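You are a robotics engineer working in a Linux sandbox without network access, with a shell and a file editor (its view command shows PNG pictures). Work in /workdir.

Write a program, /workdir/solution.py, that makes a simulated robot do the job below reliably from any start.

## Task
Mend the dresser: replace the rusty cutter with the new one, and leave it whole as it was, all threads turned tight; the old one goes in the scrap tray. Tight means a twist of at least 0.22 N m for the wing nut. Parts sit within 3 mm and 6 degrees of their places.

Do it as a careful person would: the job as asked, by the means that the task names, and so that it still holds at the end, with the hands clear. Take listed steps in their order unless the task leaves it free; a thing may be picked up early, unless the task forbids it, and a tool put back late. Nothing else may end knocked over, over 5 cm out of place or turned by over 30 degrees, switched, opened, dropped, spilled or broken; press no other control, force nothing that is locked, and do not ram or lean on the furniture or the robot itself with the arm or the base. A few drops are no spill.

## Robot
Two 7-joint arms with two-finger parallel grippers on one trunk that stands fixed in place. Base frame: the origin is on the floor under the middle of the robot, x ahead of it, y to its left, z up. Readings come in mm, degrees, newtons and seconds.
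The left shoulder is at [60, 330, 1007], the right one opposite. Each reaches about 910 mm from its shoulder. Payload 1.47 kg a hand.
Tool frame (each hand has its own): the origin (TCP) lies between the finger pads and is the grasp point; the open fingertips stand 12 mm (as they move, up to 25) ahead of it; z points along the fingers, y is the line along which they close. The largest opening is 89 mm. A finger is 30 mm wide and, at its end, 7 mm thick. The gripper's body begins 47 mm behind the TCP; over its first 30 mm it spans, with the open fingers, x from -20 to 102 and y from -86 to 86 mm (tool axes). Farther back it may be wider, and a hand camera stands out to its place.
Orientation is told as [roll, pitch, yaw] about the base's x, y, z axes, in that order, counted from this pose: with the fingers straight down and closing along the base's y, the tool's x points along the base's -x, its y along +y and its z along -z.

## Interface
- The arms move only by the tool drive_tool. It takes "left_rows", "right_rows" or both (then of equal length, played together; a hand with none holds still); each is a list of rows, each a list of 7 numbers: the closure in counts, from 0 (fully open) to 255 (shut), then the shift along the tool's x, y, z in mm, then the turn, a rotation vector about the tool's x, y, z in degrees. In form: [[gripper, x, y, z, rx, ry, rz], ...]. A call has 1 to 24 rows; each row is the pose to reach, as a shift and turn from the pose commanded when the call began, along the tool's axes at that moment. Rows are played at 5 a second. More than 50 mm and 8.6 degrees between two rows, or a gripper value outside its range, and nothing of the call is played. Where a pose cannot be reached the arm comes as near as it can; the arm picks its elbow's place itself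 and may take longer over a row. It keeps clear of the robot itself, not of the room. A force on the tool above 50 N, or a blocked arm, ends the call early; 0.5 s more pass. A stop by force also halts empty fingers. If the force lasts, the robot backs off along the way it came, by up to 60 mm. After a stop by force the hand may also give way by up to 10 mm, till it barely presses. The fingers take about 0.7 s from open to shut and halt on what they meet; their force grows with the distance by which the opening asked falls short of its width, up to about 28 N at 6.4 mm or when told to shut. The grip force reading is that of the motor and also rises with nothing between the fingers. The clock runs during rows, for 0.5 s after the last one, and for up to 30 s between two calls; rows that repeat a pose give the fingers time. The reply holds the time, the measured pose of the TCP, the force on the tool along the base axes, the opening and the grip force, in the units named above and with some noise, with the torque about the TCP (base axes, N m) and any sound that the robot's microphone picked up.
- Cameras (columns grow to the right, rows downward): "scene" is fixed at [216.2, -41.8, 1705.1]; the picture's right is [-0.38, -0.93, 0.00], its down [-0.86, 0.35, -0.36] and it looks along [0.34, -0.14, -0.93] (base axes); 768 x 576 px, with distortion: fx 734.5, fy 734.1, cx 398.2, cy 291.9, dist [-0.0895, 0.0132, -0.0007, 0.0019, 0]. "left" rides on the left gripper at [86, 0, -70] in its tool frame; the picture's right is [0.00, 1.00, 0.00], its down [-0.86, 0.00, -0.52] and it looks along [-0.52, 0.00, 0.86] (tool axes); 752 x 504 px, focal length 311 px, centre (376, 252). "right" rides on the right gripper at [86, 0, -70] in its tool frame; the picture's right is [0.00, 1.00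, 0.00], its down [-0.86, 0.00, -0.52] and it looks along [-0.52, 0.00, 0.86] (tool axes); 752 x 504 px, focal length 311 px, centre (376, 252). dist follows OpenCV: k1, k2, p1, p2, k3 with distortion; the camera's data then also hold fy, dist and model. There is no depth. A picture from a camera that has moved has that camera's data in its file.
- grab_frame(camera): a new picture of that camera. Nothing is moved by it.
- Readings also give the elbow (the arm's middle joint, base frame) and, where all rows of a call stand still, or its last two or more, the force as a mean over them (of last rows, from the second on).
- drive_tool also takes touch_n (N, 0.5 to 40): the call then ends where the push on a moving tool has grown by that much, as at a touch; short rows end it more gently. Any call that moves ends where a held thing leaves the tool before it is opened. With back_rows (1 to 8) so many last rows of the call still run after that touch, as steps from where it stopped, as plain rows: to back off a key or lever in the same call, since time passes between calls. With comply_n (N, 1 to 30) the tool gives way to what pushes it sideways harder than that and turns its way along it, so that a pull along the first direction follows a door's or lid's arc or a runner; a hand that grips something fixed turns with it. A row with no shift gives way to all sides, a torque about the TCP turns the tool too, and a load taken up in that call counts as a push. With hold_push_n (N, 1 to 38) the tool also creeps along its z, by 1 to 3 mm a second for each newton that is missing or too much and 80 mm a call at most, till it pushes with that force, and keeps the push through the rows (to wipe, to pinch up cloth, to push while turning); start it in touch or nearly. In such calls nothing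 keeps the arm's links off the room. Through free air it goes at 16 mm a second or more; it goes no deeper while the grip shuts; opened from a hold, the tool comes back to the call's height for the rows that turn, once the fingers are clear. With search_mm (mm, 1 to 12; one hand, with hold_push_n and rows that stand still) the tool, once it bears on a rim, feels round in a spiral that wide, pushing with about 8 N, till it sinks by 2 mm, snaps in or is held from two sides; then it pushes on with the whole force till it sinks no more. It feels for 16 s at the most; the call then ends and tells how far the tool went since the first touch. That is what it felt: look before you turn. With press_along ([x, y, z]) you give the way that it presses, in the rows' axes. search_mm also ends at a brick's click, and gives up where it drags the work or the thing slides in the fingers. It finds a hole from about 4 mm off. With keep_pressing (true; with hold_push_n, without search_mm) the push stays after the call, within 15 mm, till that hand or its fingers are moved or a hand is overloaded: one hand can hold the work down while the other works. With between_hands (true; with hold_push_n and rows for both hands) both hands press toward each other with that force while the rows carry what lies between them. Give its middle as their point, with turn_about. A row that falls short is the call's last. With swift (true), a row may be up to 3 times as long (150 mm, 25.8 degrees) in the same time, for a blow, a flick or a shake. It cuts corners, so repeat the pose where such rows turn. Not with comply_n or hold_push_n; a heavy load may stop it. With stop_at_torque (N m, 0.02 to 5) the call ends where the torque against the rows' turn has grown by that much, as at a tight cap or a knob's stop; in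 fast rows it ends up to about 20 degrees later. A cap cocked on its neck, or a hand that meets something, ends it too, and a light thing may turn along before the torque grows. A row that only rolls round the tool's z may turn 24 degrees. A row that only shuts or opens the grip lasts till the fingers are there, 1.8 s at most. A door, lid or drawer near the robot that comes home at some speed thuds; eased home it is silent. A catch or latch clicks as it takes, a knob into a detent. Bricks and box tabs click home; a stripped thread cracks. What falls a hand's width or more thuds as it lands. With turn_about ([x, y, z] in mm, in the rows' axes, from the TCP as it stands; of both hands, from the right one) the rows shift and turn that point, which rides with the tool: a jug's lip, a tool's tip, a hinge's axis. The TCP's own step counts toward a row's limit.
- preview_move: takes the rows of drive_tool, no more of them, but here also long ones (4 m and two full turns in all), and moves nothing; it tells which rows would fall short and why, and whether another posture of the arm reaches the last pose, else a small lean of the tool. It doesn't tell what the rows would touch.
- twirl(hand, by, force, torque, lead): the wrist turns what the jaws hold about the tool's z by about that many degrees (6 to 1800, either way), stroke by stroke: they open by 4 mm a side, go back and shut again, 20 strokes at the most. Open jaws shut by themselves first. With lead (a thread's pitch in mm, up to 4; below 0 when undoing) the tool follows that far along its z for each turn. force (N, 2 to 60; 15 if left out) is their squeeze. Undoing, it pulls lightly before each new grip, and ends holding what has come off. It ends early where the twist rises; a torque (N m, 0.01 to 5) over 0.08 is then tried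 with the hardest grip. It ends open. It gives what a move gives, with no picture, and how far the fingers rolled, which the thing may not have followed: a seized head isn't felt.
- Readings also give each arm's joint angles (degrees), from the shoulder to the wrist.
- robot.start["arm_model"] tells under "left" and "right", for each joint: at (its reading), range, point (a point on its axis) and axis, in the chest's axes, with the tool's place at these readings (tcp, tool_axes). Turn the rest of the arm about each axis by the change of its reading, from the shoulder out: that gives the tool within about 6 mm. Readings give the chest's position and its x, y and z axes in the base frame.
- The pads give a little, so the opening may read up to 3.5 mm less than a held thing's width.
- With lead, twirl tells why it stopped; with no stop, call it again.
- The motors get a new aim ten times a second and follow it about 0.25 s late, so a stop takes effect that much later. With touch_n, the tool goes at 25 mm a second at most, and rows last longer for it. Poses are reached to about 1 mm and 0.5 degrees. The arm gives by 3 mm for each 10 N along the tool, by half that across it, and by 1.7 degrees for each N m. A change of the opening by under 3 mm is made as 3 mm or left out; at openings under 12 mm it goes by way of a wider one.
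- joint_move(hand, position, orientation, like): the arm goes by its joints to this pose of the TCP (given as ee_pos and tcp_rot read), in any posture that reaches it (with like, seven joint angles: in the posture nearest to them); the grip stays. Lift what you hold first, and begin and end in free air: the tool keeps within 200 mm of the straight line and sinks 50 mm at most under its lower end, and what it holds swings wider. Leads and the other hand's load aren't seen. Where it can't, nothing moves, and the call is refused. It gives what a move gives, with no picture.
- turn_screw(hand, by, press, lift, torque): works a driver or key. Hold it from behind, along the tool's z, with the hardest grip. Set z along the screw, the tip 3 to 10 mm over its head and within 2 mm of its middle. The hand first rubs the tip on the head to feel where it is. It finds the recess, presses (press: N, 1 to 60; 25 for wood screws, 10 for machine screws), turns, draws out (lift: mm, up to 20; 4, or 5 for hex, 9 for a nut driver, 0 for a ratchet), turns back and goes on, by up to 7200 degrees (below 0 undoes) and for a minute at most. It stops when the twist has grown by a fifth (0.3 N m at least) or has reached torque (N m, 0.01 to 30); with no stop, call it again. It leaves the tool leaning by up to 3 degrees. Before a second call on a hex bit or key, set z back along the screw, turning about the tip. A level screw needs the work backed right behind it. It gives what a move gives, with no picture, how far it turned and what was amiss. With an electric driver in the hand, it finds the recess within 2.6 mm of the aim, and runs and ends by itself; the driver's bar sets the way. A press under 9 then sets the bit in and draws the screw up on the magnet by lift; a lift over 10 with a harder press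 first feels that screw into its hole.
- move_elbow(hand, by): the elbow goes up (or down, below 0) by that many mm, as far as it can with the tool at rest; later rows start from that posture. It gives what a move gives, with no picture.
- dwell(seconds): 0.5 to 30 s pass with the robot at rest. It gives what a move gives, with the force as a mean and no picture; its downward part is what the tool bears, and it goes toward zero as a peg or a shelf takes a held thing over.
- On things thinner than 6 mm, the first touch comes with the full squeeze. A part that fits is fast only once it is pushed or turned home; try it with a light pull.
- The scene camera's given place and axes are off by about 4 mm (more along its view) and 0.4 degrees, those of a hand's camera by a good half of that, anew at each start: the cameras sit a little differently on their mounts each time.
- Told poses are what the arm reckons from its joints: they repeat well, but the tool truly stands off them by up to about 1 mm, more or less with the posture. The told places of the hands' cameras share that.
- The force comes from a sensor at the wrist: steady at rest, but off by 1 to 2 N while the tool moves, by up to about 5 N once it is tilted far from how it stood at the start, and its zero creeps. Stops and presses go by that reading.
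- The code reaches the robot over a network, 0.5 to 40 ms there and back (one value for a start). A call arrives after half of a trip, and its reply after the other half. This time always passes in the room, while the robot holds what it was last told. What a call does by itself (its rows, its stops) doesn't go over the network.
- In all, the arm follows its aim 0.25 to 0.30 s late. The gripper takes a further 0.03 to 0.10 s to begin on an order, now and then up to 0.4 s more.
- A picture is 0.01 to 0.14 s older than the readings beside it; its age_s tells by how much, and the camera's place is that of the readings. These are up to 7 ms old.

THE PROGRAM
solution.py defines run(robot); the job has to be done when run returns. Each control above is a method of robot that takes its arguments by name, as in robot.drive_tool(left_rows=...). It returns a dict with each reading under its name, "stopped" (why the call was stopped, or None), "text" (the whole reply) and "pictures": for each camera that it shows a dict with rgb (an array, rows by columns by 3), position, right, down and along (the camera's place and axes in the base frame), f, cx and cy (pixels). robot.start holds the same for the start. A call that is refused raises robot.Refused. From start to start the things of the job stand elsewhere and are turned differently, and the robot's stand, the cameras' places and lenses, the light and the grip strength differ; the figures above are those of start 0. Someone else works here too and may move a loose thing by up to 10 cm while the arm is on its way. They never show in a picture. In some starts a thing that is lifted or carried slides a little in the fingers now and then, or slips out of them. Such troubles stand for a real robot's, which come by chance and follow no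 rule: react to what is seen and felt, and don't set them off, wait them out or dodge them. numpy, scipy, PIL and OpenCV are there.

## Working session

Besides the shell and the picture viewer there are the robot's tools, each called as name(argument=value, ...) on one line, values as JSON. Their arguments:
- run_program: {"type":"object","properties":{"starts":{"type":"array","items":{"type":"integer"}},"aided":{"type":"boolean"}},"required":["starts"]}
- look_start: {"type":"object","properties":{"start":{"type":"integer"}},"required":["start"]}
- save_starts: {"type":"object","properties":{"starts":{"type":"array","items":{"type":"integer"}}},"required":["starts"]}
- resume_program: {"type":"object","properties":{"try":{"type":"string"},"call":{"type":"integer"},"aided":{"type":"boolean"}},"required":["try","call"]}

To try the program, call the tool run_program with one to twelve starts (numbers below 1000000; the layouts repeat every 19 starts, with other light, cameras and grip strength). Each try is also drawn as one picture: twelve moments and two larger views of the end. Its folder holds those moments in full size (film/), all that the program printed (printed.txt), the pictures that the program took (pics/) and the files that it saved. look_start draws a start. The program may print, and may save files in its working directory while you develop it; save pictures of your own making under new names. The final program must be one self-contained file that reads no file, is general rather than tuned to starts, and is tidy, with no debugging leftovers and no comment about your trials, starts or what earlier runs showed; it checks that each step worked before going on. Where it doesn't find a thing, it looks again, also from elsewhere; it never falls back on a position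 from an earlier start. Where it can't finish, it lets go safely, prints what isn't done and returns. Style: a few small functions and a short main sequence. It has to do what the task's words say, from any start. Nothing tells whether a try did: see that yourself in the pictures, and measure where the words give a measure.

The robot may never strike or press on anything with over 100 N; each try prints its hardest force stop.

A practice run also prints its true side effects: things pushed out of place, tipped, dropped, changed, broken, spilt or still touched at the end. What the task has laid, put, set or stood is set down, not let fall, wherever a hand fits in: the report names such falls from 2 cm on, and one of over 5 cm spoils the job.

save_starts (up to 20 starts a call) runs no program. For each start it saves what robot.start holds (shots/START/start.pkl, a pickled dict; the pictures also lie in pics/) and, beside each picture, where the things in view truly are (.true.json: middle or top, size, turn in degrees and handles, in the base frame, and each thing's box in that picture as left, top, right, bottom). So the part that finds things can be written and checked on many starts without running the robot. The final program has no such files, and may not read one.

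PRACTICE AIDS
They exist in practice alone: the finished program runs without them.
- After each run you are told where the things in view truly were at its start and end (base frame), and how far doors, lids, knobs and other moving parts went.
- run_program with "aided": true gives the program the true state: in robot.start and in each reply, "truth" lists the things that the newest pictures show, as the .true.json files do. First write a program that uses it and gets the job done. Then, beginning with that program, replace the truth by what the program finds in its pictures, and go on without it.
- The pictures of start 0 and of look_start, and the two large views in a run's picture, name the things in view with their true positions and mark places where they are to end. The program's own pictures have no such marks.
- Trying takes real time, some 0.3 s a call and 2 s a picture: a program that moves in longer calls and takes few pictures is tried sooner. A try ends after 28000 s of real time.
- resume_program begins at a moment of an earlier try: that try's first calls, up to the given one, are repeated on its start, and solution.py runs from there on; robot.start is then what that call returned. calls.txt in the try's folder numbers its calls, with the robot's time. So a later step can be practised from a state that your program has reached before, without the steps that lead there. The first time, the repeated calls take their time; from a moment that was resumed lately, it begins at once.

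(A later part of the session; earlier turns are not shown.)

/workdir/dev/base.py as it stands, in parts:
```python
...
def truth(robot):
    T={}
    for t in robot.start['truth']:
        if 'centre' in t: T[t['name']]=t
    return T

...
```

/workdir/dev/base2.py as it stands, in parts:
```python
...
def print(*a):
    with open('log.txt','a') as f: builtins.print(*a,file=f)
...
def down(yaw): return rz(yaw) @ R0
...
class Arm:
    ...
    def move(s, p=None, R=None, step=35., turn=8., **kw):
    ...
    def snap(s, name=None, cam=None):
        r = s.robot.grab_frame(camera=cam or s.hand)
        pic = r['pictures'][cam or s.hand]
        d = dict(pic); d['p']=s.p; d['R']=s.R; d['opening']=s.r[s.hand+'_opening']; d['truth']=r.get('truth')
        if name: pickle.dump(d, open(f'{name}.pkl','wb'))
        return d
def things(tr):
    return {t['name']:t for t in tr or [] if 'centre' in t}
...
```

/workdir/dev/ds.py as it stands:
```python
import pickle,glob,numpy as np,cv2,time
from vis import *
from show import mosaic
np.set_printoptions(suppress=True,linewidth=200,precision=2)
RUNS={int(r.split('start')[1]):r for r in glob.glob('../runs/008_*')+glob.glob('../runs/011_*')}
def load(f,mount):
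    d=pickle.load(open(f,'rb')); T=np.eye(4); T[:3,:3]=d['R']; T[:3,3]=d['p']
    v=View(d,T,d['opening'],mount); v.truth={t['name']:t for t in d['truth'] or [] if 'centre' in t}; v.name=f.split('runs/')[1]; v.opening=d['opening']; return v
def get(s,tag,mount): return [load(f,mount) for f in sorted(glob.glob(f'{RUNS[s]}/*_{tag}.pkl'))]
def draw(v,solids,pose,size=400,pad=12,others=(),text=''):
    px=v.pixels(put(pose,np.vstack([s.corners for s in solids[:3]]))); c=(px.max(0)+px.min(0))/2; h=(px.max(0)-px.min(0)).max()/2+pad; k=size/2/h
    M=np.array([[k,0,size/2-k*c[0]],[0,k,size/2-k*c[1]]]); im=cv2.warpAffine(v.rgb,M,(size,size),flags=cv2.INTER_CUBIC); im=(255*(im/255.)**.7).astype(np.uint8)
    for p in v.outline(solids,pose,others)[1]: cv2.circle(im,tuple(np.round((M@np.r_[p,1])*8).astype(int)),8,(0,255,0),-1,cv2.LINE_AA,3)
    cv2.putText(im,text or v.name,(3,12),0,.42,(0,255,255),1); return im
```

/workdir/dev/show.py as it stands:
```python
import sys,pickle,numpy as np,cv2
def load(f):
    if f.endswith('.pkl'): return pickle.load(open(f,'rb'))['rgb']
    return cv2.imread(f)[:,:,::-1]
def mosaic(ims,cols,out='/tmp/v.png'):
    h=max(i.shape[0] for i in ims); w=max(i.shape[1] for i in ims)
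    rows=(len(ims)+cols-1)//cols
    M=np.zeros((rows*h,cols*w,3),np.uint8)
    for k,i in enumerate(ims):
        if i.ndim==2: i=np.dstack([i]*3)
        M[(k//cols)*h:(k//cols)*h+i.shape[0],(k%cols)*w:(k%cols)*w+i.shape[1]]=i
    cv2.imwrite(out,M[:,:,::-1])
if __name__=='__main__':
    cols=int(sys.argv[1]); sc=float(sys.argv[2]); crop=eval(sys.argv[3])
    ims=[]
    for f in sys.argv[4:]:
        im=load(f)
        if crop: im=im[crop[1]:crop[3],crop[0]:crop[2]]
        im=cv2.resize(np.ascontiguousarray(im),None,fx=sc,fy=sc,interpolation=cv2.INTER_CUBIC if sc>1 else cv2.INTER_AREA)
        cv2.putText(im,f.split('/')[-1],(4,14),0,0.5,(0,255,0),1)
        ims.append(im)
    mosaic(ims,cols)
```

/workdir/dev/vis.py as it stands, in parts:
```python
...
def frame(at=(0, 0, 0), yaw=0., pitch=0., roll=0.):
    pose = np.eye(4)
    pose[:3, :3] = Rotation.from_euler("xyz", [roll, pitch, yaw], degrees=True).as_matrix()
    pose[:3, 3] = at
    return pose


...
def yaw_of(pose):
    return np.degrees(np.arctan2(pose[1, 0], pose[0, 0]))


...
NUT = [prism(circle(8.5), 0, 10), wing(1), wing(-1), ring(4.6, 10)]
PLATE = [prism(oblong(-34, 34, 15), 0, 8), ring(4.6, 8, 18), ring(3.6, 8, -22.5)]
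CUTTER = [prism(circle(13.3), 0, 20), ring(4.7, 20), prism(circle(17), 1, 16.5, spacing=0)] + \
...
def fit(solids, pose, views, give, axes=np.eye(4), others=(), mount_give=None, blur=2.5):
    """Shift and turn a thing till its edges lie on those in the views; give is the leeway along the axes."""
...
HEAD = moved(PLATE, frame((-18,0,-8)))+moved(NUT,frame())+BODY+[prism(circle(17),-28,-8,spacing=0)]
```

View /tmp/v.png

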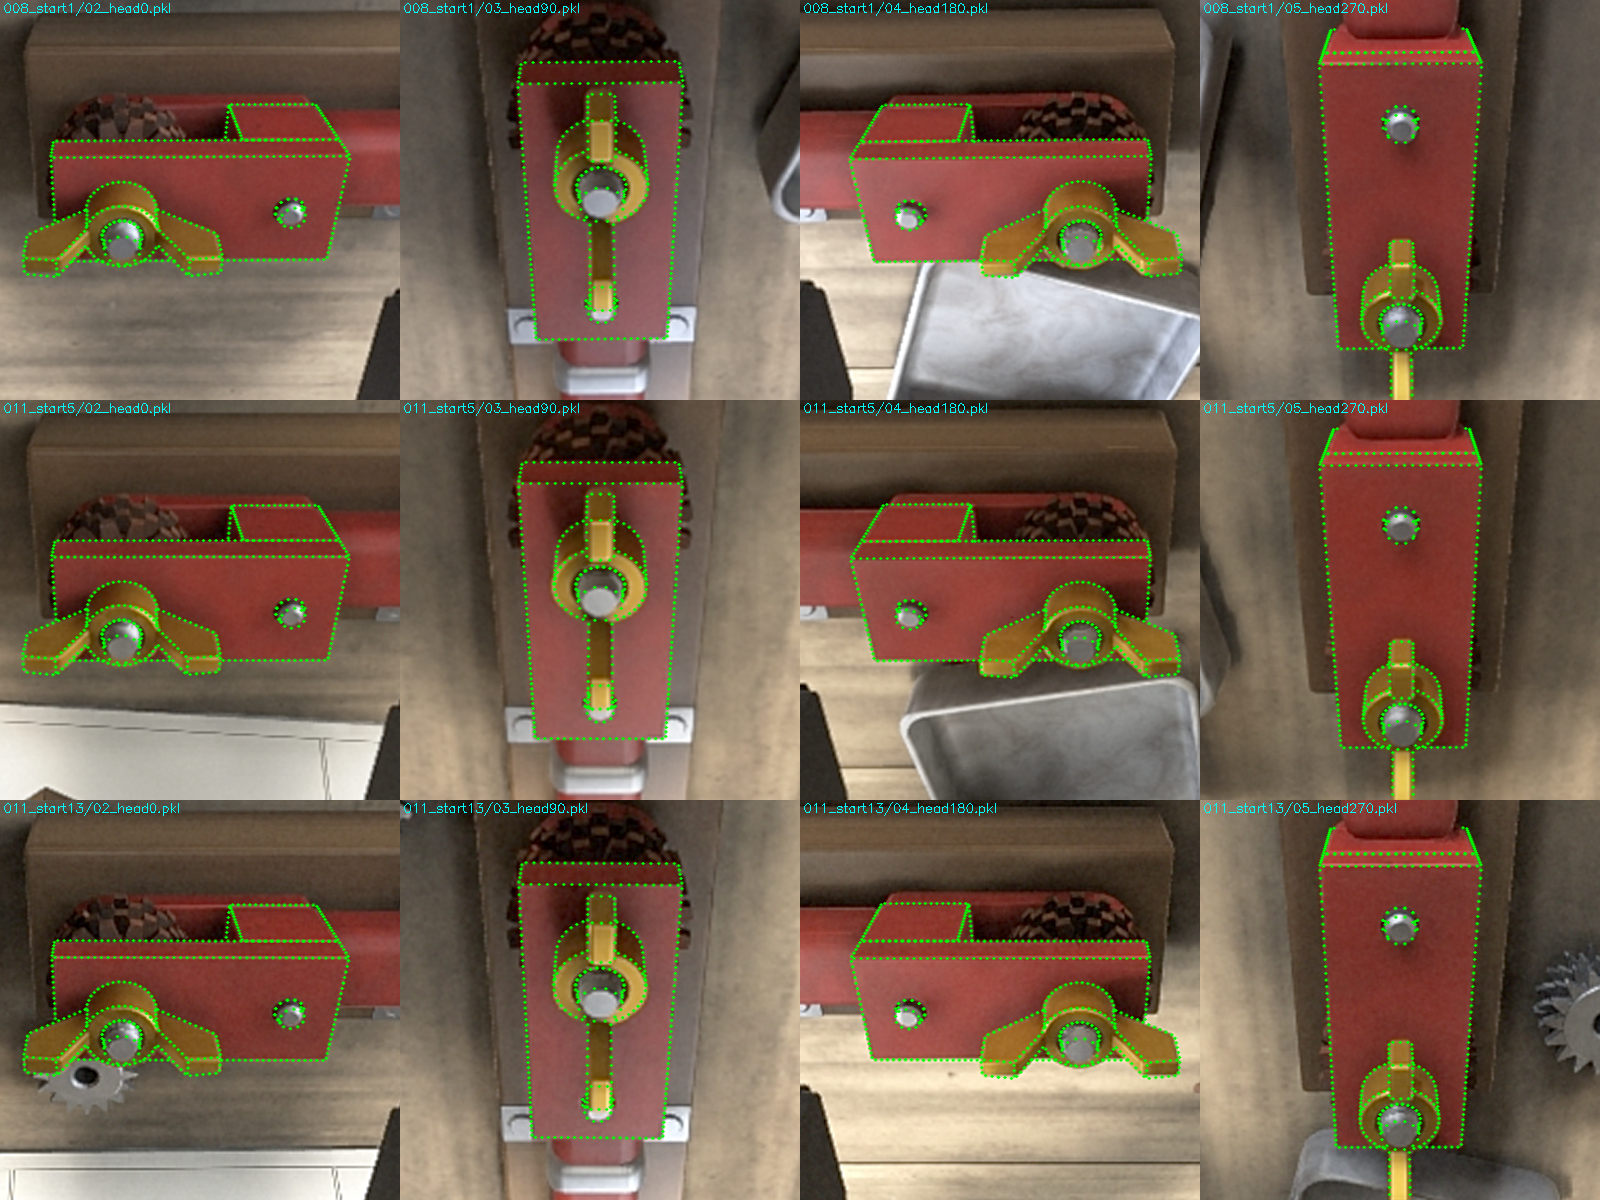

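```bash
cd /workdir/dev; cat > t3.py <<'E'
from ds import *
ims=[]; cal={}
G=[2.5,2.5,3.5,.25,.25,.25]
MOD={'nut':(NUT,'wing nut'),'plate':(PLATE,'side plate'),'new':(CUTTER,'new cutter')}
for s in sorted(RUNS):
    m=np.zeros(6); V=[get(s,t,m)[0] for t in ('head0','head90','head180','head270','surveyA','surveyB','surveyC')]
    c=np.array(V[1].truth['side plate']['centre']); S=np.r_[c[:2]-[0,18],832]
    P,q=fit(HEAD,frame(S,-90),V[:4],[20,20,0,0,0,10],mount_give=G,blur=8)
    for k in range(2):
        P,q=fit(HEAD,P,V,[20,20,0,0,0,10],mount_give=G)
    off=P[:3,3]-S; cal[s]=(m.copy(),P)
    print(s,off,round(yaw_of(P)+90,2),round(q,2),m)
    for k,(M,name) in MOD.items():
        line=''
        for tag in('over','near'):
            for v in get(s,f'{k}_{tag}',m)[:1]:
                if name not in v.truth: continue
                t=v.truth[name]; c=np.r_[t['centre'][:2],t['foot_top_z'][0]]
                Q,q=max((fit(M,frame(c+off,t['yaw']+a),[v],[5,5,0,0,0,10]) for a in ((0,7.5,15) if k=='new' else (0,180) if k=='plate' else (0,))),key=lambda r:r[1])
                line+=f'  {tag} {Q[:2,3]-c[:2]-off[:2]} {(yaw_of(Q)-t["yaw"]+90)%180-90:.1f} q={q:.2f}'
                if s in(1,5,13,8) and tag=='near': ims.append(draw(v,M,Q))
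        print('     ',k,line)
mosaic(ims,3); pickle.dump(cal,open('cal.pkl','wb'))
E
python3 t3.py
```

```text
0 [0.54 1.62 0.  ] 0.06 0.67 [-0.33 -1.97  2.27 -0.11  0.13 -0.08]
      nut   over [0.45 0.21] -0.1 q=0.75  near [0.02 0.4 ] 0.2 q=0.80
      plate   over [ 0.07 -0.34] -0.0 q=0.87  near [ 0.25 -0.21] -0.1 q=0.88
      new   over [-0.51  0.34] 11.1 q=0.50  near [-0.22  0.15] 11.4 q=0.56
1 [1.17 0.07 0.  ] 0.43 0.67 [-0.64 -0.26  2.81 -0.17 -0.06 -0.09]
      nut   over [-0.89  1.25] 0.0 q=0.69  near [-0.33  0.4 ] 0.1 q=0.77
      plate   over [-0.13  0.49] 0.4 q=0.87  near [-0.1   0.52] 0.4 q=0.88
      new   over [0.22 0.28] 11.7 q=0.50  near [0.38 0.11] 11.5 q=0.55
2 [-0.74  1.06  0.  ] 0.32 0.65 [ 0.79  0.35 -1.7   0.06  0.12 -0.11]
      nut   over [ 0.43 -1.05] 0.7 q=0.67  near [ 0.2  -1.01] 0.9 q=0.77
      plate   over [-0.32 -0.39] 0.0 q=0.88  near [-0.24 -0.31] 0.0 q=0.89
      new   over [-0.07  0.34] 11.2 q=0.45  near [0.1  0.62] 11.7 q=0.52
3 [0.66 1.13 0.  ] 0.15 0.67 [ 1.67 -0.1   2.89 -0.18  0.45 -0.4 ]
      nut   over [-0.57  0.35] -0.2 q=0.72  near [-0.84  0.55] -0.1 q=0.79
      plate   over [ 1.16 -0.24] 0.5 q=0.87  near [ 0.34 -0.19] 0.5 q=0.90
      new   over [-0.71 -0.2 ] 11.8 q=0.46  near [-0.46  0.84] 11.7 q=0.57
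4 [-0.52 -0.16  0.  ] 0.61 0.67 [-0.53 -0.38  1.59 -0.19  0.35 -0.64]
      nut 
      plate 
      new   over [ 1.28 -1.03] 11.0 q=0.50  near [ 1.39 -0.64] 12.2 q=0.49
5 [-1.48 -0.72  0.  ] 0.38 0.66 [ 0.22 -1.02  0.66 -0.4   0.22 -0.22]
      nut   over [ 0.12 -0.99] 0.7 q=0.66  near [ 0.18 -0.73] 0.6 q=0.75
      plate   over [-0.34 -0.58] 0.3 q=0.87  near [ 0.11 -0.73] 0.2 q=0.89
      new   over [-0.13  0.98] 11.3 q=0.51  near [-0.16  0.99] 11.4 q=0.54
6 [ 0.72 -0.6   0.  ] 0.1 0.66 [-1.52 -1.69  3.02 -0.29  0.05 -0.08]
      nut 
      plate   over [-0.11  0.25] 0.0 q=0.87  near [-0.09  0.27] 0.1 q=0.88
      new   over [-0.49 -0.1 ] 13.1 q=0.34  near [-0.26  0.25] 12.0 q=0.43
7 [ 0.69 -1.88  0.  ] 0.11 0.67 [ 0.97  0.18 -2.19  0.06 -0.21 -0.01]
      nut   over [-0.24 -0.72] 0.1 q=0.64  near [ 0.04 -0.62] 0.5 q=0.75
      plate   over [0.69 0.12] -0.2 q=0.84  near [0.88 0.11] -0.1 q=0.88
      new   over [-0.66  0.85] 11.0 q=0.44  near [-0.3   0.57] 11.4 q=0.45
8 [-2.09  0.3   0.  ] 0.31 0.68 [ 0.47  1.67 -2.78 -0.03  0.33 -0.17]
      nut   over [-0.77 -0.67] -0.3 q=0.69  near [-0.63 -0.91] -0.2 q=0.79
      plate   over [-0.17 -0.59] 0.1 q=0.90  near [-0.41  0.09] 0.1 q=0.89
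      new   over [0.06 0.06] 12.4 q=0.48  near [-0.02 -0.33] 11.7 q=0.54
9 [ 1.19 -0.39  0.  ] 0.15 0.66 [-1.91  0.57 -0.07  0.15 -0.3  -0.18]
      nut 
      plate 
      new   over [2.09 0.89] -1.4 q=-0.03  near [ 0.67 -0.28] 12.6 q=0.32
10 [ 0.86 -1.45  0.  ] 0.27 0.67 [ 1.27 -0.07 -2.57  0.42 -0.36  0.04]
      nut 
      plate 
      new   over [-0.51  0.16] 11.3 q=0.50  near [-0.97  0.25] 10.0 q=0.50
11 [-1.94 -0.09  0.  ] 0.32 0.63 [-2.09  0.6  -6.46  0.09 -0.22  0.09]
      nut 
      plate   over [0.13 0.95] 0.4 q=0.86  near [0.62 0.73] 0.3 q=0.89
      new   over [0.44 0.5 ] 11.7 q=0.50  near [1.32 0.56] 11.6 q=0.54
12 [ 0.86 -0.48  0.  ] 0.19 0.67 [-0.61  0.65  1.65 -0.39  0.    0.06]
      nut   over [-0.   -0.53] 0.0 q=0.71  near [ 0.27 -0.94] 0.3 q=0.77
      plate   over [0.   0.62] 0.1 q=0.85  near [0.28 0.24] 0.1 q=0.89
      new   over [-0.27  0.83] 11.5 q=0.47  near [-0.35  0.76] 11.2 q=0.54
13 [-0.82  0.49  0.  ] 0.34 0.66 [-2.6  -2.04 -0.47 -0.13  0.08 -0.33]
      nut   over [-0.47 -0.11] 0.6 q=0.68  near [-0.42 -0.13] 1.1 q=0.76
      plate   over [-0.05  0.8 ] 0.3 q=0.84  near [0.19 0.26] 0.2 q=0.89
      new   over [ 0.31 -0.11] 12.0 q=0.59  near [-0.17  0.25] 12.2 q=0.60
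```

View /tmp/v.png

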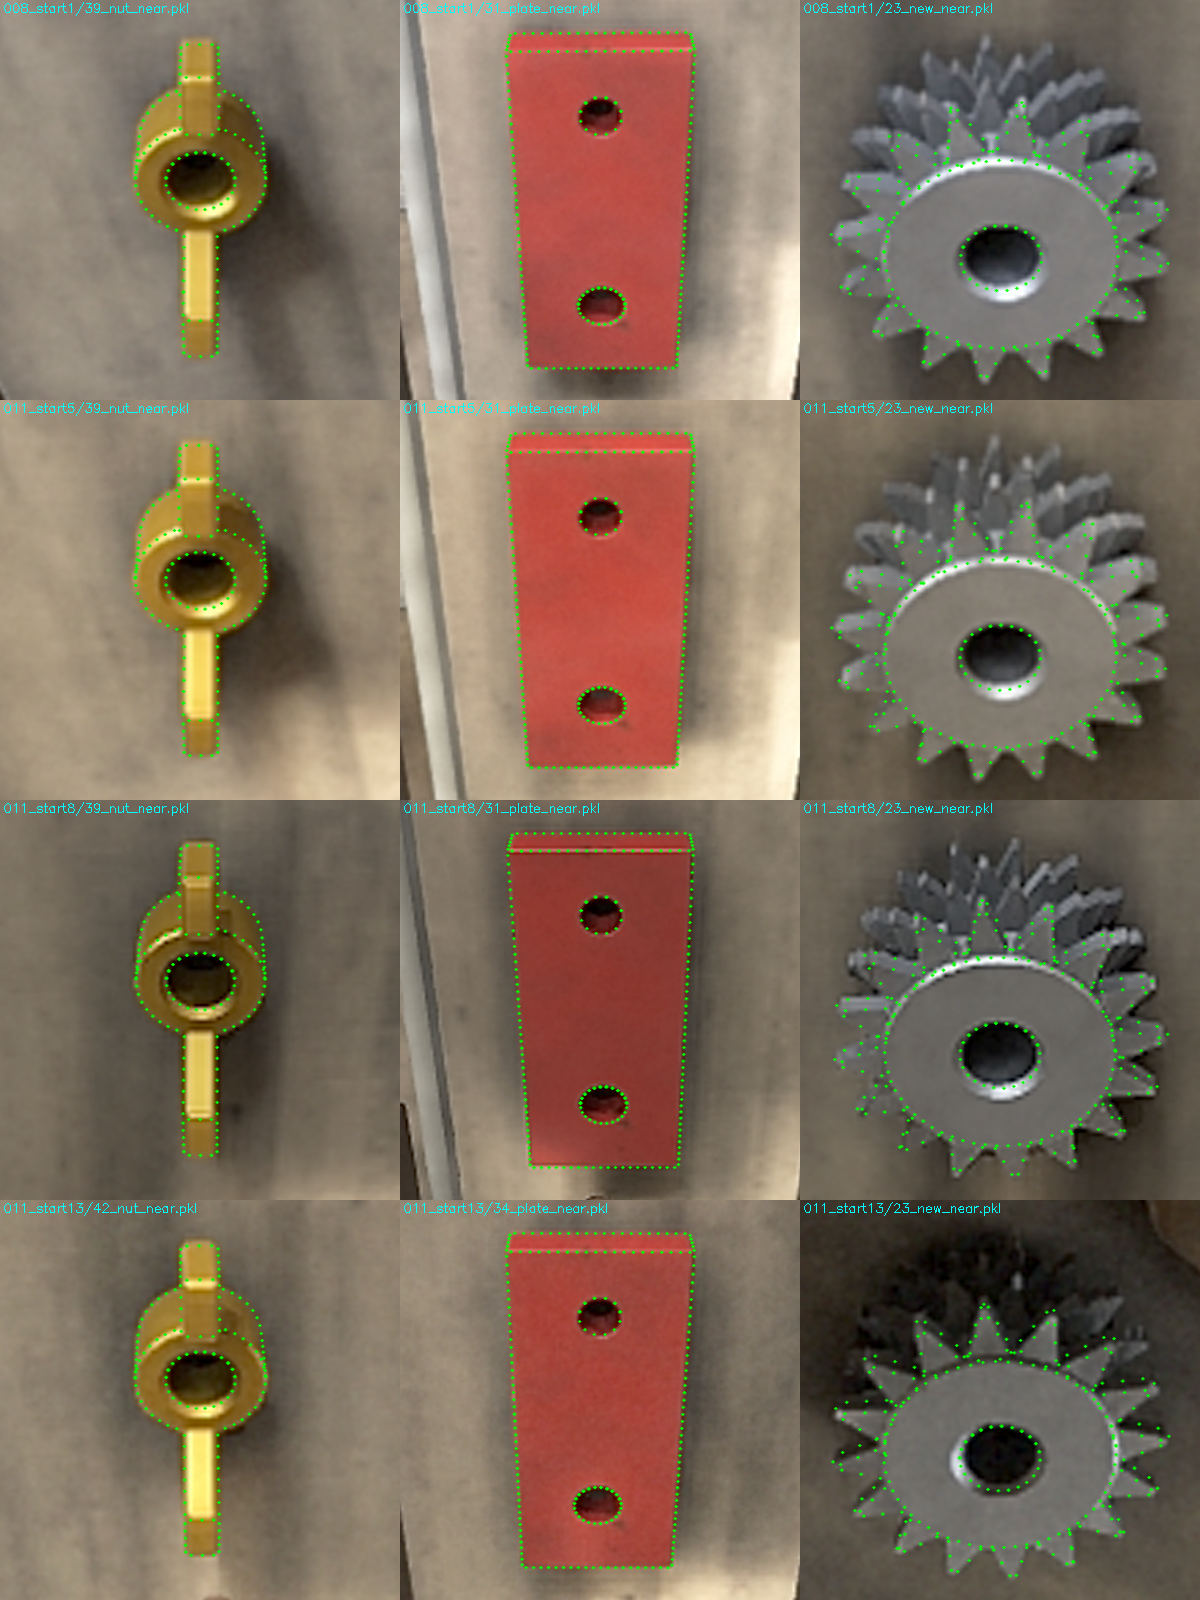

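```bash
cd /workdir/dev; cat > t4.py <<'E'
import pickle,json,glob,numpy as np,cv2
from show import mosaic
ims=[]
for s in range(19):
    d=pickle.load(open(f'../shots/{s}/start.pkl','rb'))
    T={}
    for f in glob.glob(f'../shots/{s}/pics/*.true.json'):
        j=json.load(open(f)); j=j['things'] if isinstance(j,dict) else j
        for t in j:
            if 'centre' in t: T[t['name']]=t
    c=np.array(T['side plate']['centre'])-[0,18,0] if 'side plate' in T else np.zeros(3)
    rel=lambda n:(np.round(np.array(T[n]['centre'][:2])-c[:2]).astype(int).tolist(),T[n].get('yaw')) if n in T else None
    print(s,'R',np.round(d['right_ee_pos']),'L',np.round(d['left_ee_pos']),'S',c[:2],'new',rel('new cutter'),'tray',rel('scrap tray'),'leaf',rel('leaflet'),[k for k in T if k not in('new cutter','scrap tray','leaflet','side plate','wing nut','rusty cutter','microfibre cloth')])
    im=cv2.resize(d['pictures']['right']['rgb'],None,fx=.5,fy=.5,interpolation=cv2.INTER_AREA); cv2.putText(im,str(s),(4,18),0,.7,(0,255,0),2); ims.append(im)
mosaic(ims,4)
E
python3 t4.py
```

```text
0 R [ 374. -380. 1070.] L [ 390.   32. 1071.] S [ 610. -148.] new ([-144, -127], 118.0) tray ([-28, -130], 124.0) leaf None []
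1 R [ 351. -302. 1108.] L [ 381.   88. 1076.] S [ 610. -148.] new ([-89, -135], 95.0) tray ([-109, 16], -109.0) leaf None []
2 R [ 395. -505. 1090.] L [ 463.    9. 1092.] S [ 560. -248.] new ([-107, -94], -50.0) tray ([3, -119], 110.0) leaf None []
3 R [ 366. -406. 1140.] L [ 392.    5. 1133.] S [ 610. -198.] new ([-117, -67], 41.0) tray None leaf None []
4 R [ 414. -344. 1074.] L [ 462.   28. 1014.] S [ 510. -148.] new ([-165, -117], 177.0) tray ([15, -117], -172.0) leaf ([252, 44], -89.0) []
5 R [ 356. -340. 1100.] L [ 319.   31. 1144.] S [ 560. -198.] new ([-70, -156], 25.0) tray ([-116, 6], -80.0) leaf None []
6 R [ 416. -424. 1043.] L [ 458.   68. 1037.] S [ 610. -198.] new ([-162, -13], 5.0) tray ([-10, -98], -21.0) leaf None []
7 R [ 454. -430. 1050.] L [ 387.   63. 1059.] S [ 610. -198.] new ([-65, 104], -84.0) tray ([25, -114], -90.0) leaf None []
8 R [ 422. -315. 1049.] L [ 381.   92. 1113.] S [ 710. -148.] new ([-93, -24], 61.0) tray ([10, -85], 173.0) leaf None []
9 R [ 357. -480. 1086.] L [ 319.  -30. 1144.] S [ 560. -248.] new ([-131, -97], -68.0) tray ([27, -84], -90.0) leaf None []
10 R [ 367. -282. 1096.] L [ 319.   29. 1143.] S [ 610. -198.] new ([-88, -57], -172.0) tray ([25, -114], -90.0) leaf None []
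11 R [ 314. -234. 1142.] L [ 462.   16. 1091.] S [ 610. -198.] new ([-80, 66], -134.0) tray None leaf None []
12 R [ 400. -412. 1073.] L [ 389.  -42. 1048.] S [ 510. -248.] new ([-140, -43], 131.0) tray ([7, -125], 137.0) leaf ([220, 43], -84.0) []
13 R [ 471. -319. 1038.] L [ 384.   81. 1122.] S [ 610. -148.] new ([64, -12], -146.0) tray ([2, -128], -106.0) leaf ([213, 25], -89.0) []
14 R [ 425. -318. 1092.] L [ 389.   43. 1099.] S [ 510. -148.] new ([-97, 31], -146.0) tray ([-74, -127], 8.0) leaf ([229, 11], -92.0) []
15 R [ 392. -490. 1054.] L [ 463.   10. 1072.] S [ 660. -248.] new ([-167, -136], 63.0) tray ([-39, -119], 82.0) leaf None []
16 R [ 424. -324. 1050.] L [ 383.   82. 1112.] S [ 660. -148.] new ([-127, -42], -151.0) tray ([25, -114], -90.0) leaf None []
17 R [ 391. -507. 1088.] L [ 320.  -27. 1144.] S [ 610. -248.] new ([-80, -115], 171.0) tray ([25, -114], -90.0) leaf None []
18 R [ 421. -371. 1073.] L [ 319.   30. 1143.] S [ 560. -148.] new ([96, -100], -114.0) tray ([-109, 27], 16.0) leaf None []
```

View /tmp/v.png

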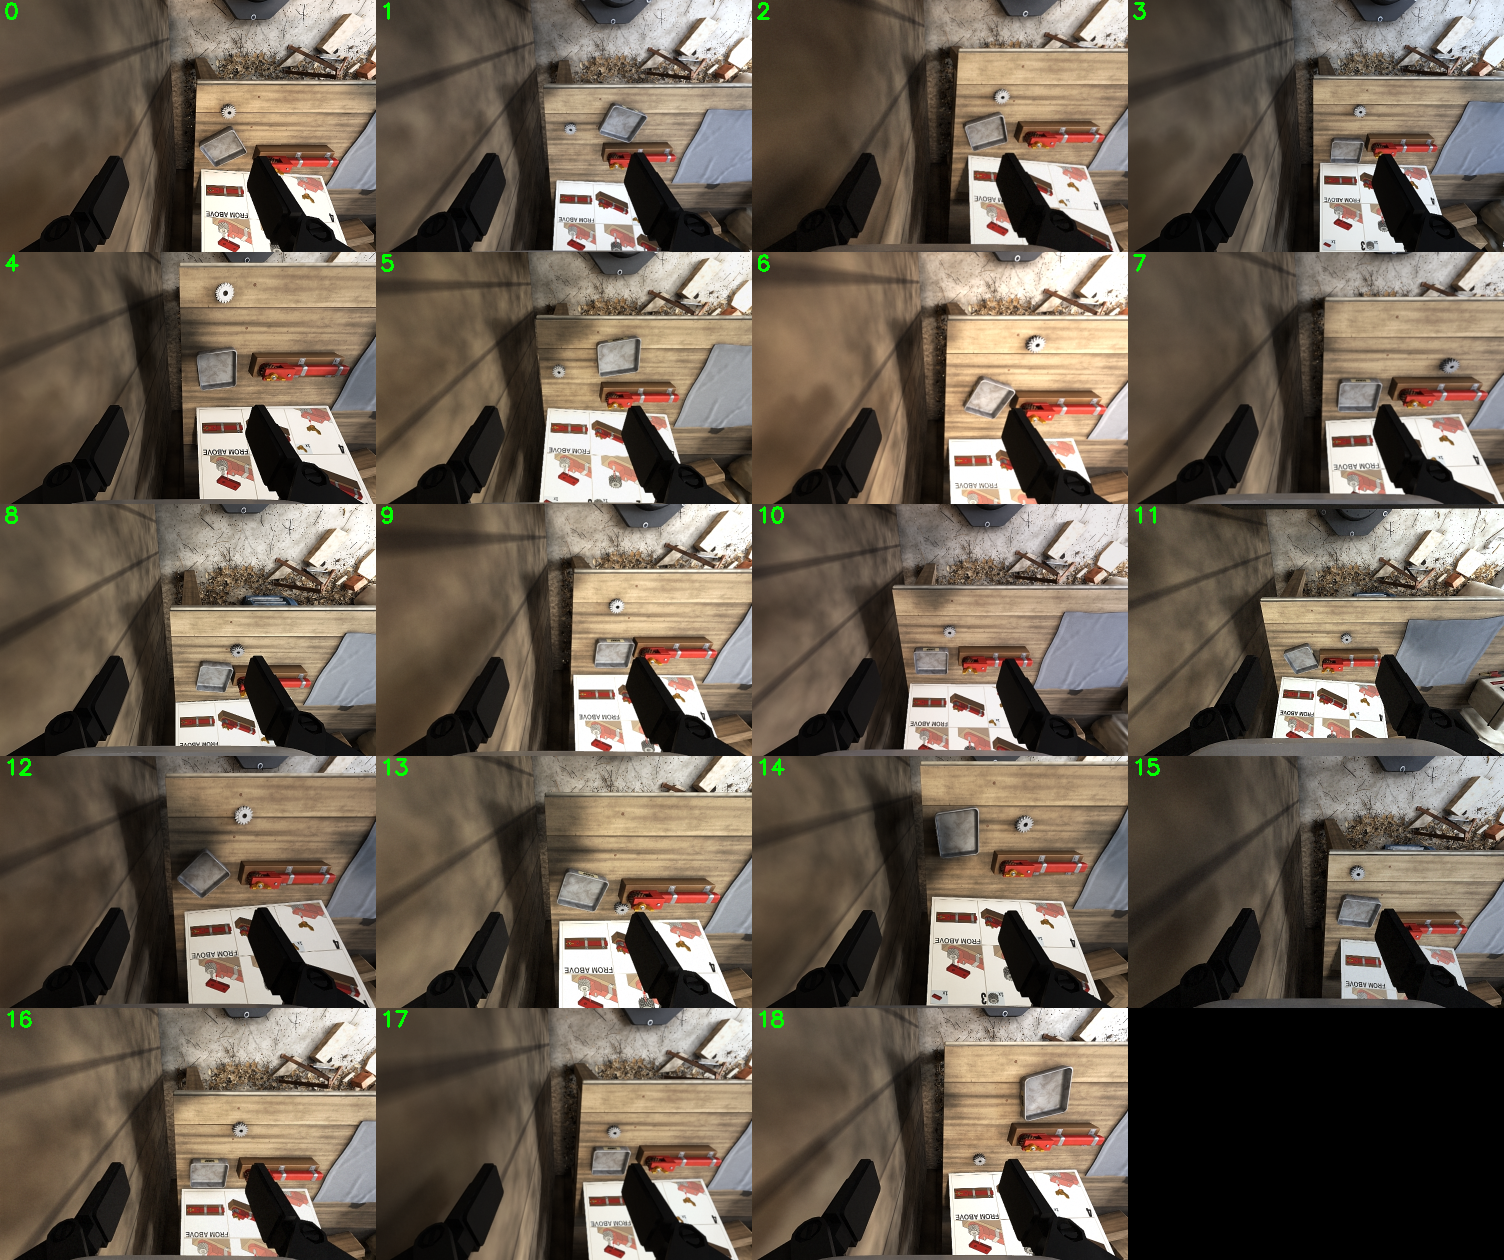

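```bash
cd /workdir/dev; sed -i "/move_elbow/d" base2.py; cat > e8.py <<'E'
def jm(A,p,yaw,tag):
    t=A.r['time']
    A.r=A.robot.joint_move(hand='right',position=[float(v) for v in p],orientation=[0,0,(yaw+180)%360-180],like=[-70,-38,80,120,40,65,160-yaw])
    A.cp,A.cR=np.array(p,float),down(yaw)
    r=A.r; print(tag,'dt %.1f'%(r['time']-t),np.round(A.p-p,1),r['right_tcp_rot'],'el',r['right_elbow'],r['right_joint angles'],r['stopped'])
def run(robot):
    T=things(robot.start['truth'])
    L=Arm(robot,'left'); L.move([330,380,1120]); A=Arm(robot,'right')
    A.move([400,-230,1100]); print(A.r['right_elbow'],A.r['right_joint angles'])
    jm(A,[440,-230,1090],20,'a'); T.update(things(A.snap('01_a')['truth']))
    jm(A,[520,-300,1090],90,'b'); T.update(things(A.snap('02_b')['truth']))
    jm(A,[520,-60,1090],270,'c'); T.update(things(A.snap('03_c')['truth']))
    S=np.array(T['side plate']['centre'][:2])-[0,18]
    jm(A,[S[0]-60,S[1]+40,980],270,'d'); A.snap('04_d')
    jm(A,[S[0],S[1],890],270,'e'); A.snap('05_head270')
    jm(A,[S[0],S[1],890],90,'f'); A.snap('06_head90')
    jm(A,[S[0],S[1],890],20,'g'); A.snap('07_head20')
    jm(A,[S[0]-150,S[1]-150,890],20,'h')
    jm(A,[S[0]-150,S[1]-150,890],300,'i')
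    jm(A,[S[0]-150,S[1]+150,890],180,'j')
    print(A.r['text'])
E
cat base2.py e8.py > ../solution.py
```

```text
(no output)
```

run_program(starts=[3,8,9,10,11,12,13,14,15,16,17,18], aided=true)

```text
start 3: the program ran to its end; ended at 37 s after 26 calls; force stops 0; side effects: none; picture: runs/012_start3/film.png
truly, at the start (base frame, mm): new cutter middle [493.0, -265.0, 770.0], turned 41.0 degrees; side plate middle [610.0, -180.0, 828.0], turned -90.0 degrees; wing nut middle [610.0, -198.0, 842.0], turned -90.0 degrees; rusty cutter middle [610.0, -198.0, 814.0], turned -90.0 degrees; scrap tray top [649.0, -292.0, 764.0], turned 89.0 degrees
truly, at the end (base frame, mm): new cutter middle [493.0, -265.0, 770.0], turned 41.0 degrees; side plate middle [610.0, -180.0, 828.0], turned -90.0 degrees; wing nut middle [610.0, -198.0, 842.0], turned -90.0 degrees; rusty cutter middle [610.0, -198.0, 814.0], turned -90.0 degrees; scrap tray top [649.0, -292.0, 764.0], turned 89.0 degrees; scrap tray middle [649.0, -292.0, 774.0], turned 89.0 degrees; microfibre cloth middle [621.0, 229.0, 763.0], its own corners [[447.0, 390.0, 763.0], [462.0, 66.0, 764.0], [785.0, 75.0, 763.0], [770.0, 398.0, 765.0]], 100% lying open; leaflet middle [822.0, -177.0, 893.0], turned -92.0 degrees

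start 8: the program ran to its end; ended at 35 s after 24 calls; force stops 0; side effects: none; picture: runs/012_start8/film.png
truly, at the start (base frame, mm): new cutter middle [617.0, -172.0, 770.0], turned 61.0 degrees; side plate middle [710.0, -130.0, 828.0], turned -90.0 degrees; wing nut middle [710.0, -148.0, 842.0], turned -90.0 degrees; rusty cutter middle [710.0, -148.0, 814.0], turned -90.0 degrees; scrap tray top [720.0, -233.0, 764.0], turned 173.0 degrees; scrap tray middle [720.0, -233.0, 774.0], turned 173.0 degrees
truly, at the end (base frame, mm): new cutter middle [617.0, -172.0, 770.0], turned 61.0 degrees; side plate middle [710.0, -130.0, 828.0], turned -90.0 degrees; wing nut middle [710.0, -148.0, 842.0], turned -90.0 degrees; scrap tray middle [720.0, -233.0, 774.0], turned 173.0 degrees; microfibre cloth middle [721.0, 279.0, 763.0], its own corners [[547.0, 440.0, 763.0], [562.0, 116.0, 764.0], [885.0, 125.0, 763.0], [870.0, 448.0, 765.0]], 100% lying open; leaflet middle [946.0, -142.0, 893.0], turned -86.0 degrees

start 9: the program ran to its end; ended at 37 s after 27 calls; force stops 0; side effects: none; picture: runs/012_start9/film.png
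truly, at the start (base frame, mm): new cutter middle [429.0, -345.0, 770.0], turned -68.0 degrees; side plate middle [560.0, -230.0, 828.0], turned -90.0 degrees; wing nut middle [560.0, -248.0, 842.0], turned -90.0 degrees; rusty cutter middle [560.0, -248.0, 814.0], turned -90.0 degrees; scrap tray top [587.0, -332.0, 764.0], turned -90.0 degrees; scrap tray middle [587.0, -332.0, 774.0], turned -90.0 degrees
truly, at the end (base frame, mm): new cutter middle [429.0, -345.0, 770.0], turned -68.0 degrees; side plate middle [560.0, -230.0, 828.0], turned -90.0 degrees; wing nut middle [560.0, -248.0, 842.0], turned -90.0 degrees; rusty cutter middle [560.0, -248.0, 814.0], turned -90.0 degrees; scrap tray top [587.0, -332.0, 764.0], turned -90.0 degrees; scrap tray middle [587.0, -332.0, 774.0], turned -90.0 degrees; microfibre cloth middle [571.0, 179.0, 763.0], its own corners [[397.0, 340.0, 763.0], [412.0, 16.0, 764.0], [735.0, 25.0, 763.0], [720.0, 348.0, 765.0]], 100% lying open; leaflet middle [789.0, -241.0, 893.0], turned -90.0 degrees

start 10: the program ran to its end; ended at 40 s after 24 calls; force stops 0; side effects: none; picture: runs/012_start10/film.png
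truly, at the start (base frame, mm): new cutter middle [522.0, -255.0, 770.0], turned -172.0 degrees; side plate middle [610.0, -180.0, 828.0], turned -90.0 degrees; wing nut middle [610.0, -198.0, 842.0], turned -90.0 degrees; rusty cutter middle [610.0, -198.0, 814.0], turned -90.0 degrees; scrap tray top [635.0, -312.0, 764.0], turned -90.0 degrees; scrap tray middle [635.0, -312.0, 774.0], turned -90.0 degrees
truly, at the end (base frame, mm): new cutter middle [522.0, -255.0, 770.0], turned -172.0 degrees; side plate middle [610.0, -180.0, 828.0], turned -90.0 degrees; wing nut middle [610.0, -198.0, 842.0], turned -90.0 degrees; rusty cutter middle [610.0, -198.0, 814.0], turned -90.0 degrees; scrap tray top [635.0, -312.0, 764.0], turned -90.0 degrees; scrap tray middle [635.0, -312.0, 774.0], turned -90.0 degrees; microfibre cloth middle [621.0, 229.0, 763.0], its own corners [[447.0, 390.0, 763.0], [462.0, 66.0, 764.0], [785.0, 75.0, 763.0], [770.0, 398.0, 765.0]], 100% lying open; leaflet middle [856.0, -188.0, 893.0], turned -91.0 degrees

start 11: the program ran to its end; ended at 41 s after 25 calls; force stops 0; side effects: none; picture: runs/012_start11/film.png
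truly, at the start (base frame, mm): new cutter middle [530.0, -132.0, 770.0], turned -134.0 degrees; side plate middle [610.0, -180.0, 828.0], turned -90.0 degrees; wing nut middle [610.0, -198.0, 842.0], turned -90.0 degrees; rusty cutter middle [610.0, -198.0, 814.0], turned -90.0 degrees; scrap tray top [620.0, -291.0, 764.0], turned -158.0 degrees; microfibre cloth middle [621.0, 229.0, 763.0], its own corners [[447.0, 390.0, 763.0], [462.0, 66.0, 764.0], [785.0, 75.0, 763.0], [770.0, 398.0, 765.0]], 100% lying open
truly, at the end (base frame, mm): new cutter middle [530.0, -132.0, 770.0], turned -134.0 degrees; side plate middle [610.0, -180.0, 828.0], turned -90.0 degrees; wing nut middle [610.0, -198.0, 842.0], turned -90.0 degrees; rusty cutter middle [610.0, -198.0, 814.0], turned -90.0 degrees; scrap tray top [620.0, -291.0, 764.0], turned -158.0 degrees; scrap tray middle [620.0, -291.0, 774.0], turned -158.0 degrees; microfibre cloth middle [621.0, 229.0, 763.0], its own corners [[447.0, 390.0, 763.0], [462.0, 66.0, 764.0], [785.0, 75.0, 763.0], [770.0, 398.0, 765.0]], 100% lying open; leaflet middle [844.0, -181.0, 893.0], turned -97.0 degrees

start 12: the program ran to its end; ended at 37 s after 27 calls; force stops 0; side effects: none; picture: runs/012_start12/film.png
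truly, at the start (base frame, mm): new cutter middle [370.0, -291.0, 770.0], turned 131.0 degrees; side plate middle [510.0, -230.0, 828.0], turned -90.0 degrees; wing nut middle [510.0, -248.0, 842.0], turned -90.0 degrees; rusty cutter middle [510.0, -248.0, 814.0], turned -90.0 degrees; scrap tray top [517.0, -373.0, 764.0], turned 137.0 degrees; scrap tray middle [517.0, -373.0, 774.0], turned 137.0 degrees; microfibre cloth middle [521.0, 179.0, 763.0], its own corners [[347.0, 340.0, 763.0], [362.0, 16.0, 764.0], [685.0, 25.0, 763.0], [670.0, 348.0, 765.0]], 100% lying open; leaflet middle [730.0, -205.0, 893.0], turned -84.0 degrees
truly, at the end (base frame, mm): new cutter middle [370.0, -291.0, 770.0], turned 131.0 degrees; side plate middle [510.0, -230.0, 828.0], turned -90.0 degrees; wing nut middle [510.0, -248.0, 842.0], turned -90.0 degrees; rusty cutter middle [510.0, -248.0, 814.0], turned -90.0 degrees; scrap tray top [517.0, -373.0, 764.0], turned 137.0 degrees; scrap tray middle [517.0, -373.0, 774.0], turned 137.0 degrees; microfibre cloth middle [521.0, 179.0, 763.0], its own corners [[347.0, 340.0, 763.0], [362.0, 16.0, 764.0], [685.0, 25.0, 763.0], [670.0, 348.0, 765.0]], 100% lying open; leaflet middle [730.0, -205.0, 893.0], turned -84.0 degrees; charger clip jaw middle [610.0, 420.0, 772.0], turned to -0.0 degrees (shut 0.0, open 22.0)
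truly, parts that move: charger clip jaw turns from 0 (shut) to 22 (open) degrees: -0 at the start, -0 to -0 on the way, -0 at the end

start 13: the program ran to its end; ended at 34 s after 24 calls; force stops 0; side effects: none; picture: runs/012_start13/film.png
truly, at the start (base frame, mm): new cutter middle [674.0, -160.0, 770.0], turned -146.0 degrees; side plate middle [610.0, -130.0, 828.0], turned -90.0 degrees; wing nut middle [610.0, -148.0, 842.0], turned -90.0 degrees; rusty cutter middle [610.0, -148.0, 814.0], turned -90.0 degrees; scrap tray top [612.0, -276.0, 764.0], turned -106.0 degrees; scrap tray middle [612.0, -276.0, 774.0], turned -106.0 degrees; leaflet middle [823.0, -123.0, 893.0], turned -89.0 degrees
truly, at the end (base frame, mm): new cutter middle [674.0, -160.0, 770.0], turned -146.0 degrees; side plate middle [610.0, -130.0, 828.0], turned -90.0 degrees; wing nut middle [610.0, -148.0, 842.0], turned -90.0 degrees; rusty cutter middle [610.0, -148.0, 814.0], turned -90.0 degrees; scrap tray top [612.0, -276.0, 764.0], turned -106.0 degrees; scrap tray middle [612.0, -276.0, 774.0], turned -106.0 degrees; microfibre cloth middle [621.0, 279.0, 763.0], its own corners [[447.0, 440.0, 763.0], [462.0, 116.0, 764.0], [785.0, 125.0, 763.0], [770.0, 448.0, 765.0]], 100% lying open; leaflet middle [823.0, -123.0, 893.0], turned -89.0 degrees

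start 14: the program ran to its end; ended at 35 s after 24 calls; force stops 0; side effects: none; picture: runs/012_start14/film.png
truly, at the start (base frame, mm): new cutter middle [413.0, -117.0, 770.0], turned -146.0 degrees; side plate middle [510.0, -130.0, 828.0], turned -90.0 degrees; wing nut middle [510.0, -148.0, 842.0], turned -90.0 degrees; rusty cutter middle [510.0, -148.0, 814.0], turned -90.0 degrees; scrap tray top [436.0, -275.0, 764.0], turned 8.0 degrees; scrap tray middle [436.0, -275.0, 774.0], turned 8.0 degrees; microfibre cloth middle [521.0, 279.0, 763.0], its own corners [[347.0, 440.0, 763.0], [362.0, 116.0, 764.0], [685.0, 125.0, 763.0], [670.0, 448.0, 765.0]], 100% lying open; leaflet middle [739.0, -137.0, 893.0], turned -92.0 degrees
truly, at the end (base frame, mm): new cutter middle [413.0, -117.0, 770.0], turned -146.0 degrees; side plate middle [510.0, -130.0, 828.0], turned -90.0 degrees; wing nut middle [510.0, -148.0, 842.0], turned -90.0 degrees; rusty cutter middle [510.0, -148.0, 814.0], turned -90.0 degrees; scrap tray top [436.0, -275.0, 764.0], turned 8.0 degrees; scrap tray middle [436.0, -275.0, 774.0], turned 8.0 degrees; microfibre cloth middle [521.0, 279.0, 763.0], its own corners [[347.0, 440.0, 763.0], [362.0, 116.0, 764.0], [685.0, 125.0, 763.0], [670.0, 448.0, 765.0]], 100% lying open; leaflet middle [739.0, -137.0, 893.0], turned -92.0 degrees

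start 15: the program ran to its end; ended at 38 s after 27 calls; force stops 0; side effects: none; picture: runs/012_start15/film.png
truly, at the start (base frame, mm): new cutter middle [493.0, -384.0, 770.0], turned 63.0 degrees; side plate middle [660.0, -230.0, 828.0], turned -90.0 degrees; wing nut middle [660.0, -248.0, 842.0], turned -90.0 degrees; rusty cutter middle [660.0, -248.0, 814.0], turned -90.0 degrees; scrap tray top [621.0, -367.0, 764.0], turned 82.0 degrees; scrap tray middle [621.0, -367.0, 774.0], turned 82.0 degrees; microfibre cloth middle [671.0, 179.0, 763.0], its own corners [[497.0, 340.0, 763.0], [512.0, 16.0, 764.0], [835.0, 25.0, 763.0], [820.0, 348.0, 765.0]], 100% lying open
truly, at the end (base frame, mm): new cutter middle [493.0, -384.0, 770.0], turned 63.0 degrees; side plate middle [660.0, -230.0, 828.0], turned -90.0 degrees; wing nut middle [660.0, -248.0, 842.0], turned -90.0 degrees; rusty cutter middle [660.0, -248.0, 814.0], turned -90.0 degrees; scrap tray top [621.0, -367.0, 764.0], turned 82.0 degrees; scrap tray middle [621.0, -367.0, 774.0], turned 82.0 degrees; microfibre cloth middle [671.0, 179.0, 763.0], its own corners [[497.0, 340.0, 763.0], [512.0, 16.0, 764.0], [835.0, 25.0, 763.0], [820.0, 348.0, 765.0]], 100% lying open; leaflet middle [877.0, -207.0, 893.0], turned -97.0 degrees

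start 16: the program ran to its end; ended at 35 s after 24 calls; force stops 0; side effects: none; picture: runs/012_start16/film.png
truly, at the start (base frame, mm): new cutter middle [533.0, -190.0, 770.0], turned -151.0 degrees; side plate middle [660.0, -130.0, 828.0], turned -90.0 degrees; wing nut middle [660.0, -148.0, 842.0], turned -90.0 degrees; rusty cutter middle [660.0, -148.0, 814.0], turned -90.0 degrees; scrap tray top [685.0, -262.0, 764.0], turned -90.0 degrees; scrap tray middle [685.0, -262.0, 774.0], turned -90.0 degrees
truly, at the end (base frame, mm): new cutter middle [533.0, -190.0, 770.0], turned -151.0 degrees; side plate middle [660.0, -130.0, 828.0], turned -90.0 degrees; wing nut middle [660.0, -148.0, 842.0], turned -90.0 degrees; rusty cutter middle [660.0, -148.0, 814.0], turned -90.0 degrees; scrap tray top [685.0, -262.0, 764.0], turned -90.0 degrees; scrap tray middle [685.0, -262.0, 774.0], turned -90.0 degrees; microfibre cloth middle [671.0, 279.0, 763.0], its own corners [[497.0, 440.0, 763.0], [512.0, 116.0, 764.0], [835.0, 125.0, 763.0], [820.0, 448.0, 765.0]], 100% lying open; leaflet middle [862.0, -134.0, 893.0], turned -90.0 degrees

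start 17: the program ran to its end; ended at 37 s after 27 calls; force stops 0; side effects: none; picture: runs/012_start17/film.png
truly, at the start (base frame, mm): new cutter middle [530.0, -363.0, 770.0], turned 171.0 degrees; side plate middle [610.0, -230.0, 828.0], turned -90.0 degrees; wing nut middle [610.0, -248.0, 842.0], turned -90.0 degrees; rusty cutter middle [610.0, -248.0, 814.0], turned -90.0 degrees; scrap tray top [635.0, -362.0, 764.0], turned -90.0 degrees; scrap tray middle [635.0, -362.0, 774.0], turned -90.0 degrees
truly, at the end (base frame, mm): new cutter middle [530.0, -363.0, 770.0], turned 171.0 degrees; side plate middle [610.0, -230.0, 828.0], turned -90.0 degrees; wing nut middle [610.0, -248.0, 842.0], turned -90.0 degrees; rusty cutter middle [610.0, -248.0, 814.0], turned -90.0 degrees; scrap tray top [635.0, -362.0, 764.0], turned -90.0 degrees; scrap tray middle [635.0, -362.0, 774.0], turned -90.0 degrees; microfibre cloth middle [621.0, 179.0, 763.0], its own corners [[447.0, 340.0, 763.0], [462.0, 16.0, 764.0], [785.0, 25.0, 763.0], [770.0, 348.0, 765.0]], 100% lying open; leaflet middle [830.0, -223.0, 893.0], turned -87.0 degrees

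start 18: the program ran to its end; ended at 36 s after 26 calls; force stops 0; side effects: none; picture: runs/012_start18/film.png
truly, at the start (base frame, mm): new cutter middle [656.0, -248.0, 770.0], turned -114.0 degrees; side plate middle [560.0, -130.0, 828.0], turned -90.0 degrees; wing nut middle [560.0, -148.0, 842.0], turned -90.0 degrees; rusty cutter middle [560.0, -148.0, 814.0], turned -90.0 degrees; scrap tray top [451.0, -121.0, 764.0], turned 16.0 degrees; scrap tray middle [451.0, -121.0, 774.0], turned 16.0 degrees
truly, at the end (base frame, mm): side plate middle [560.0, -130.0, 828.0], turned -90.0 degrees; wing nut middle [560.0, -148.0, 842.0], turned -90.0 degrees; rusty cutter middle [560.0, -148.0, 814.0], turned -90.0 degrees; scrap tray top [451.0, -121.0, 764.0], turned 16.0 degrees; scrap tray middle [451.0, -121.0, 774.0], turned 16.0 degrees; microfibre cloth middle [571.0, 279.0, 763.0], its own corners [[397.0, 440.0, 763.0], [412.0, 116.0, 764.0], [735.0, 125.0, 763.0], [720.0, 448.0, 765.0]], 100% lying open; leaflet middle [809.0, -127.0, 893.0], turned -88.0 degrees
```

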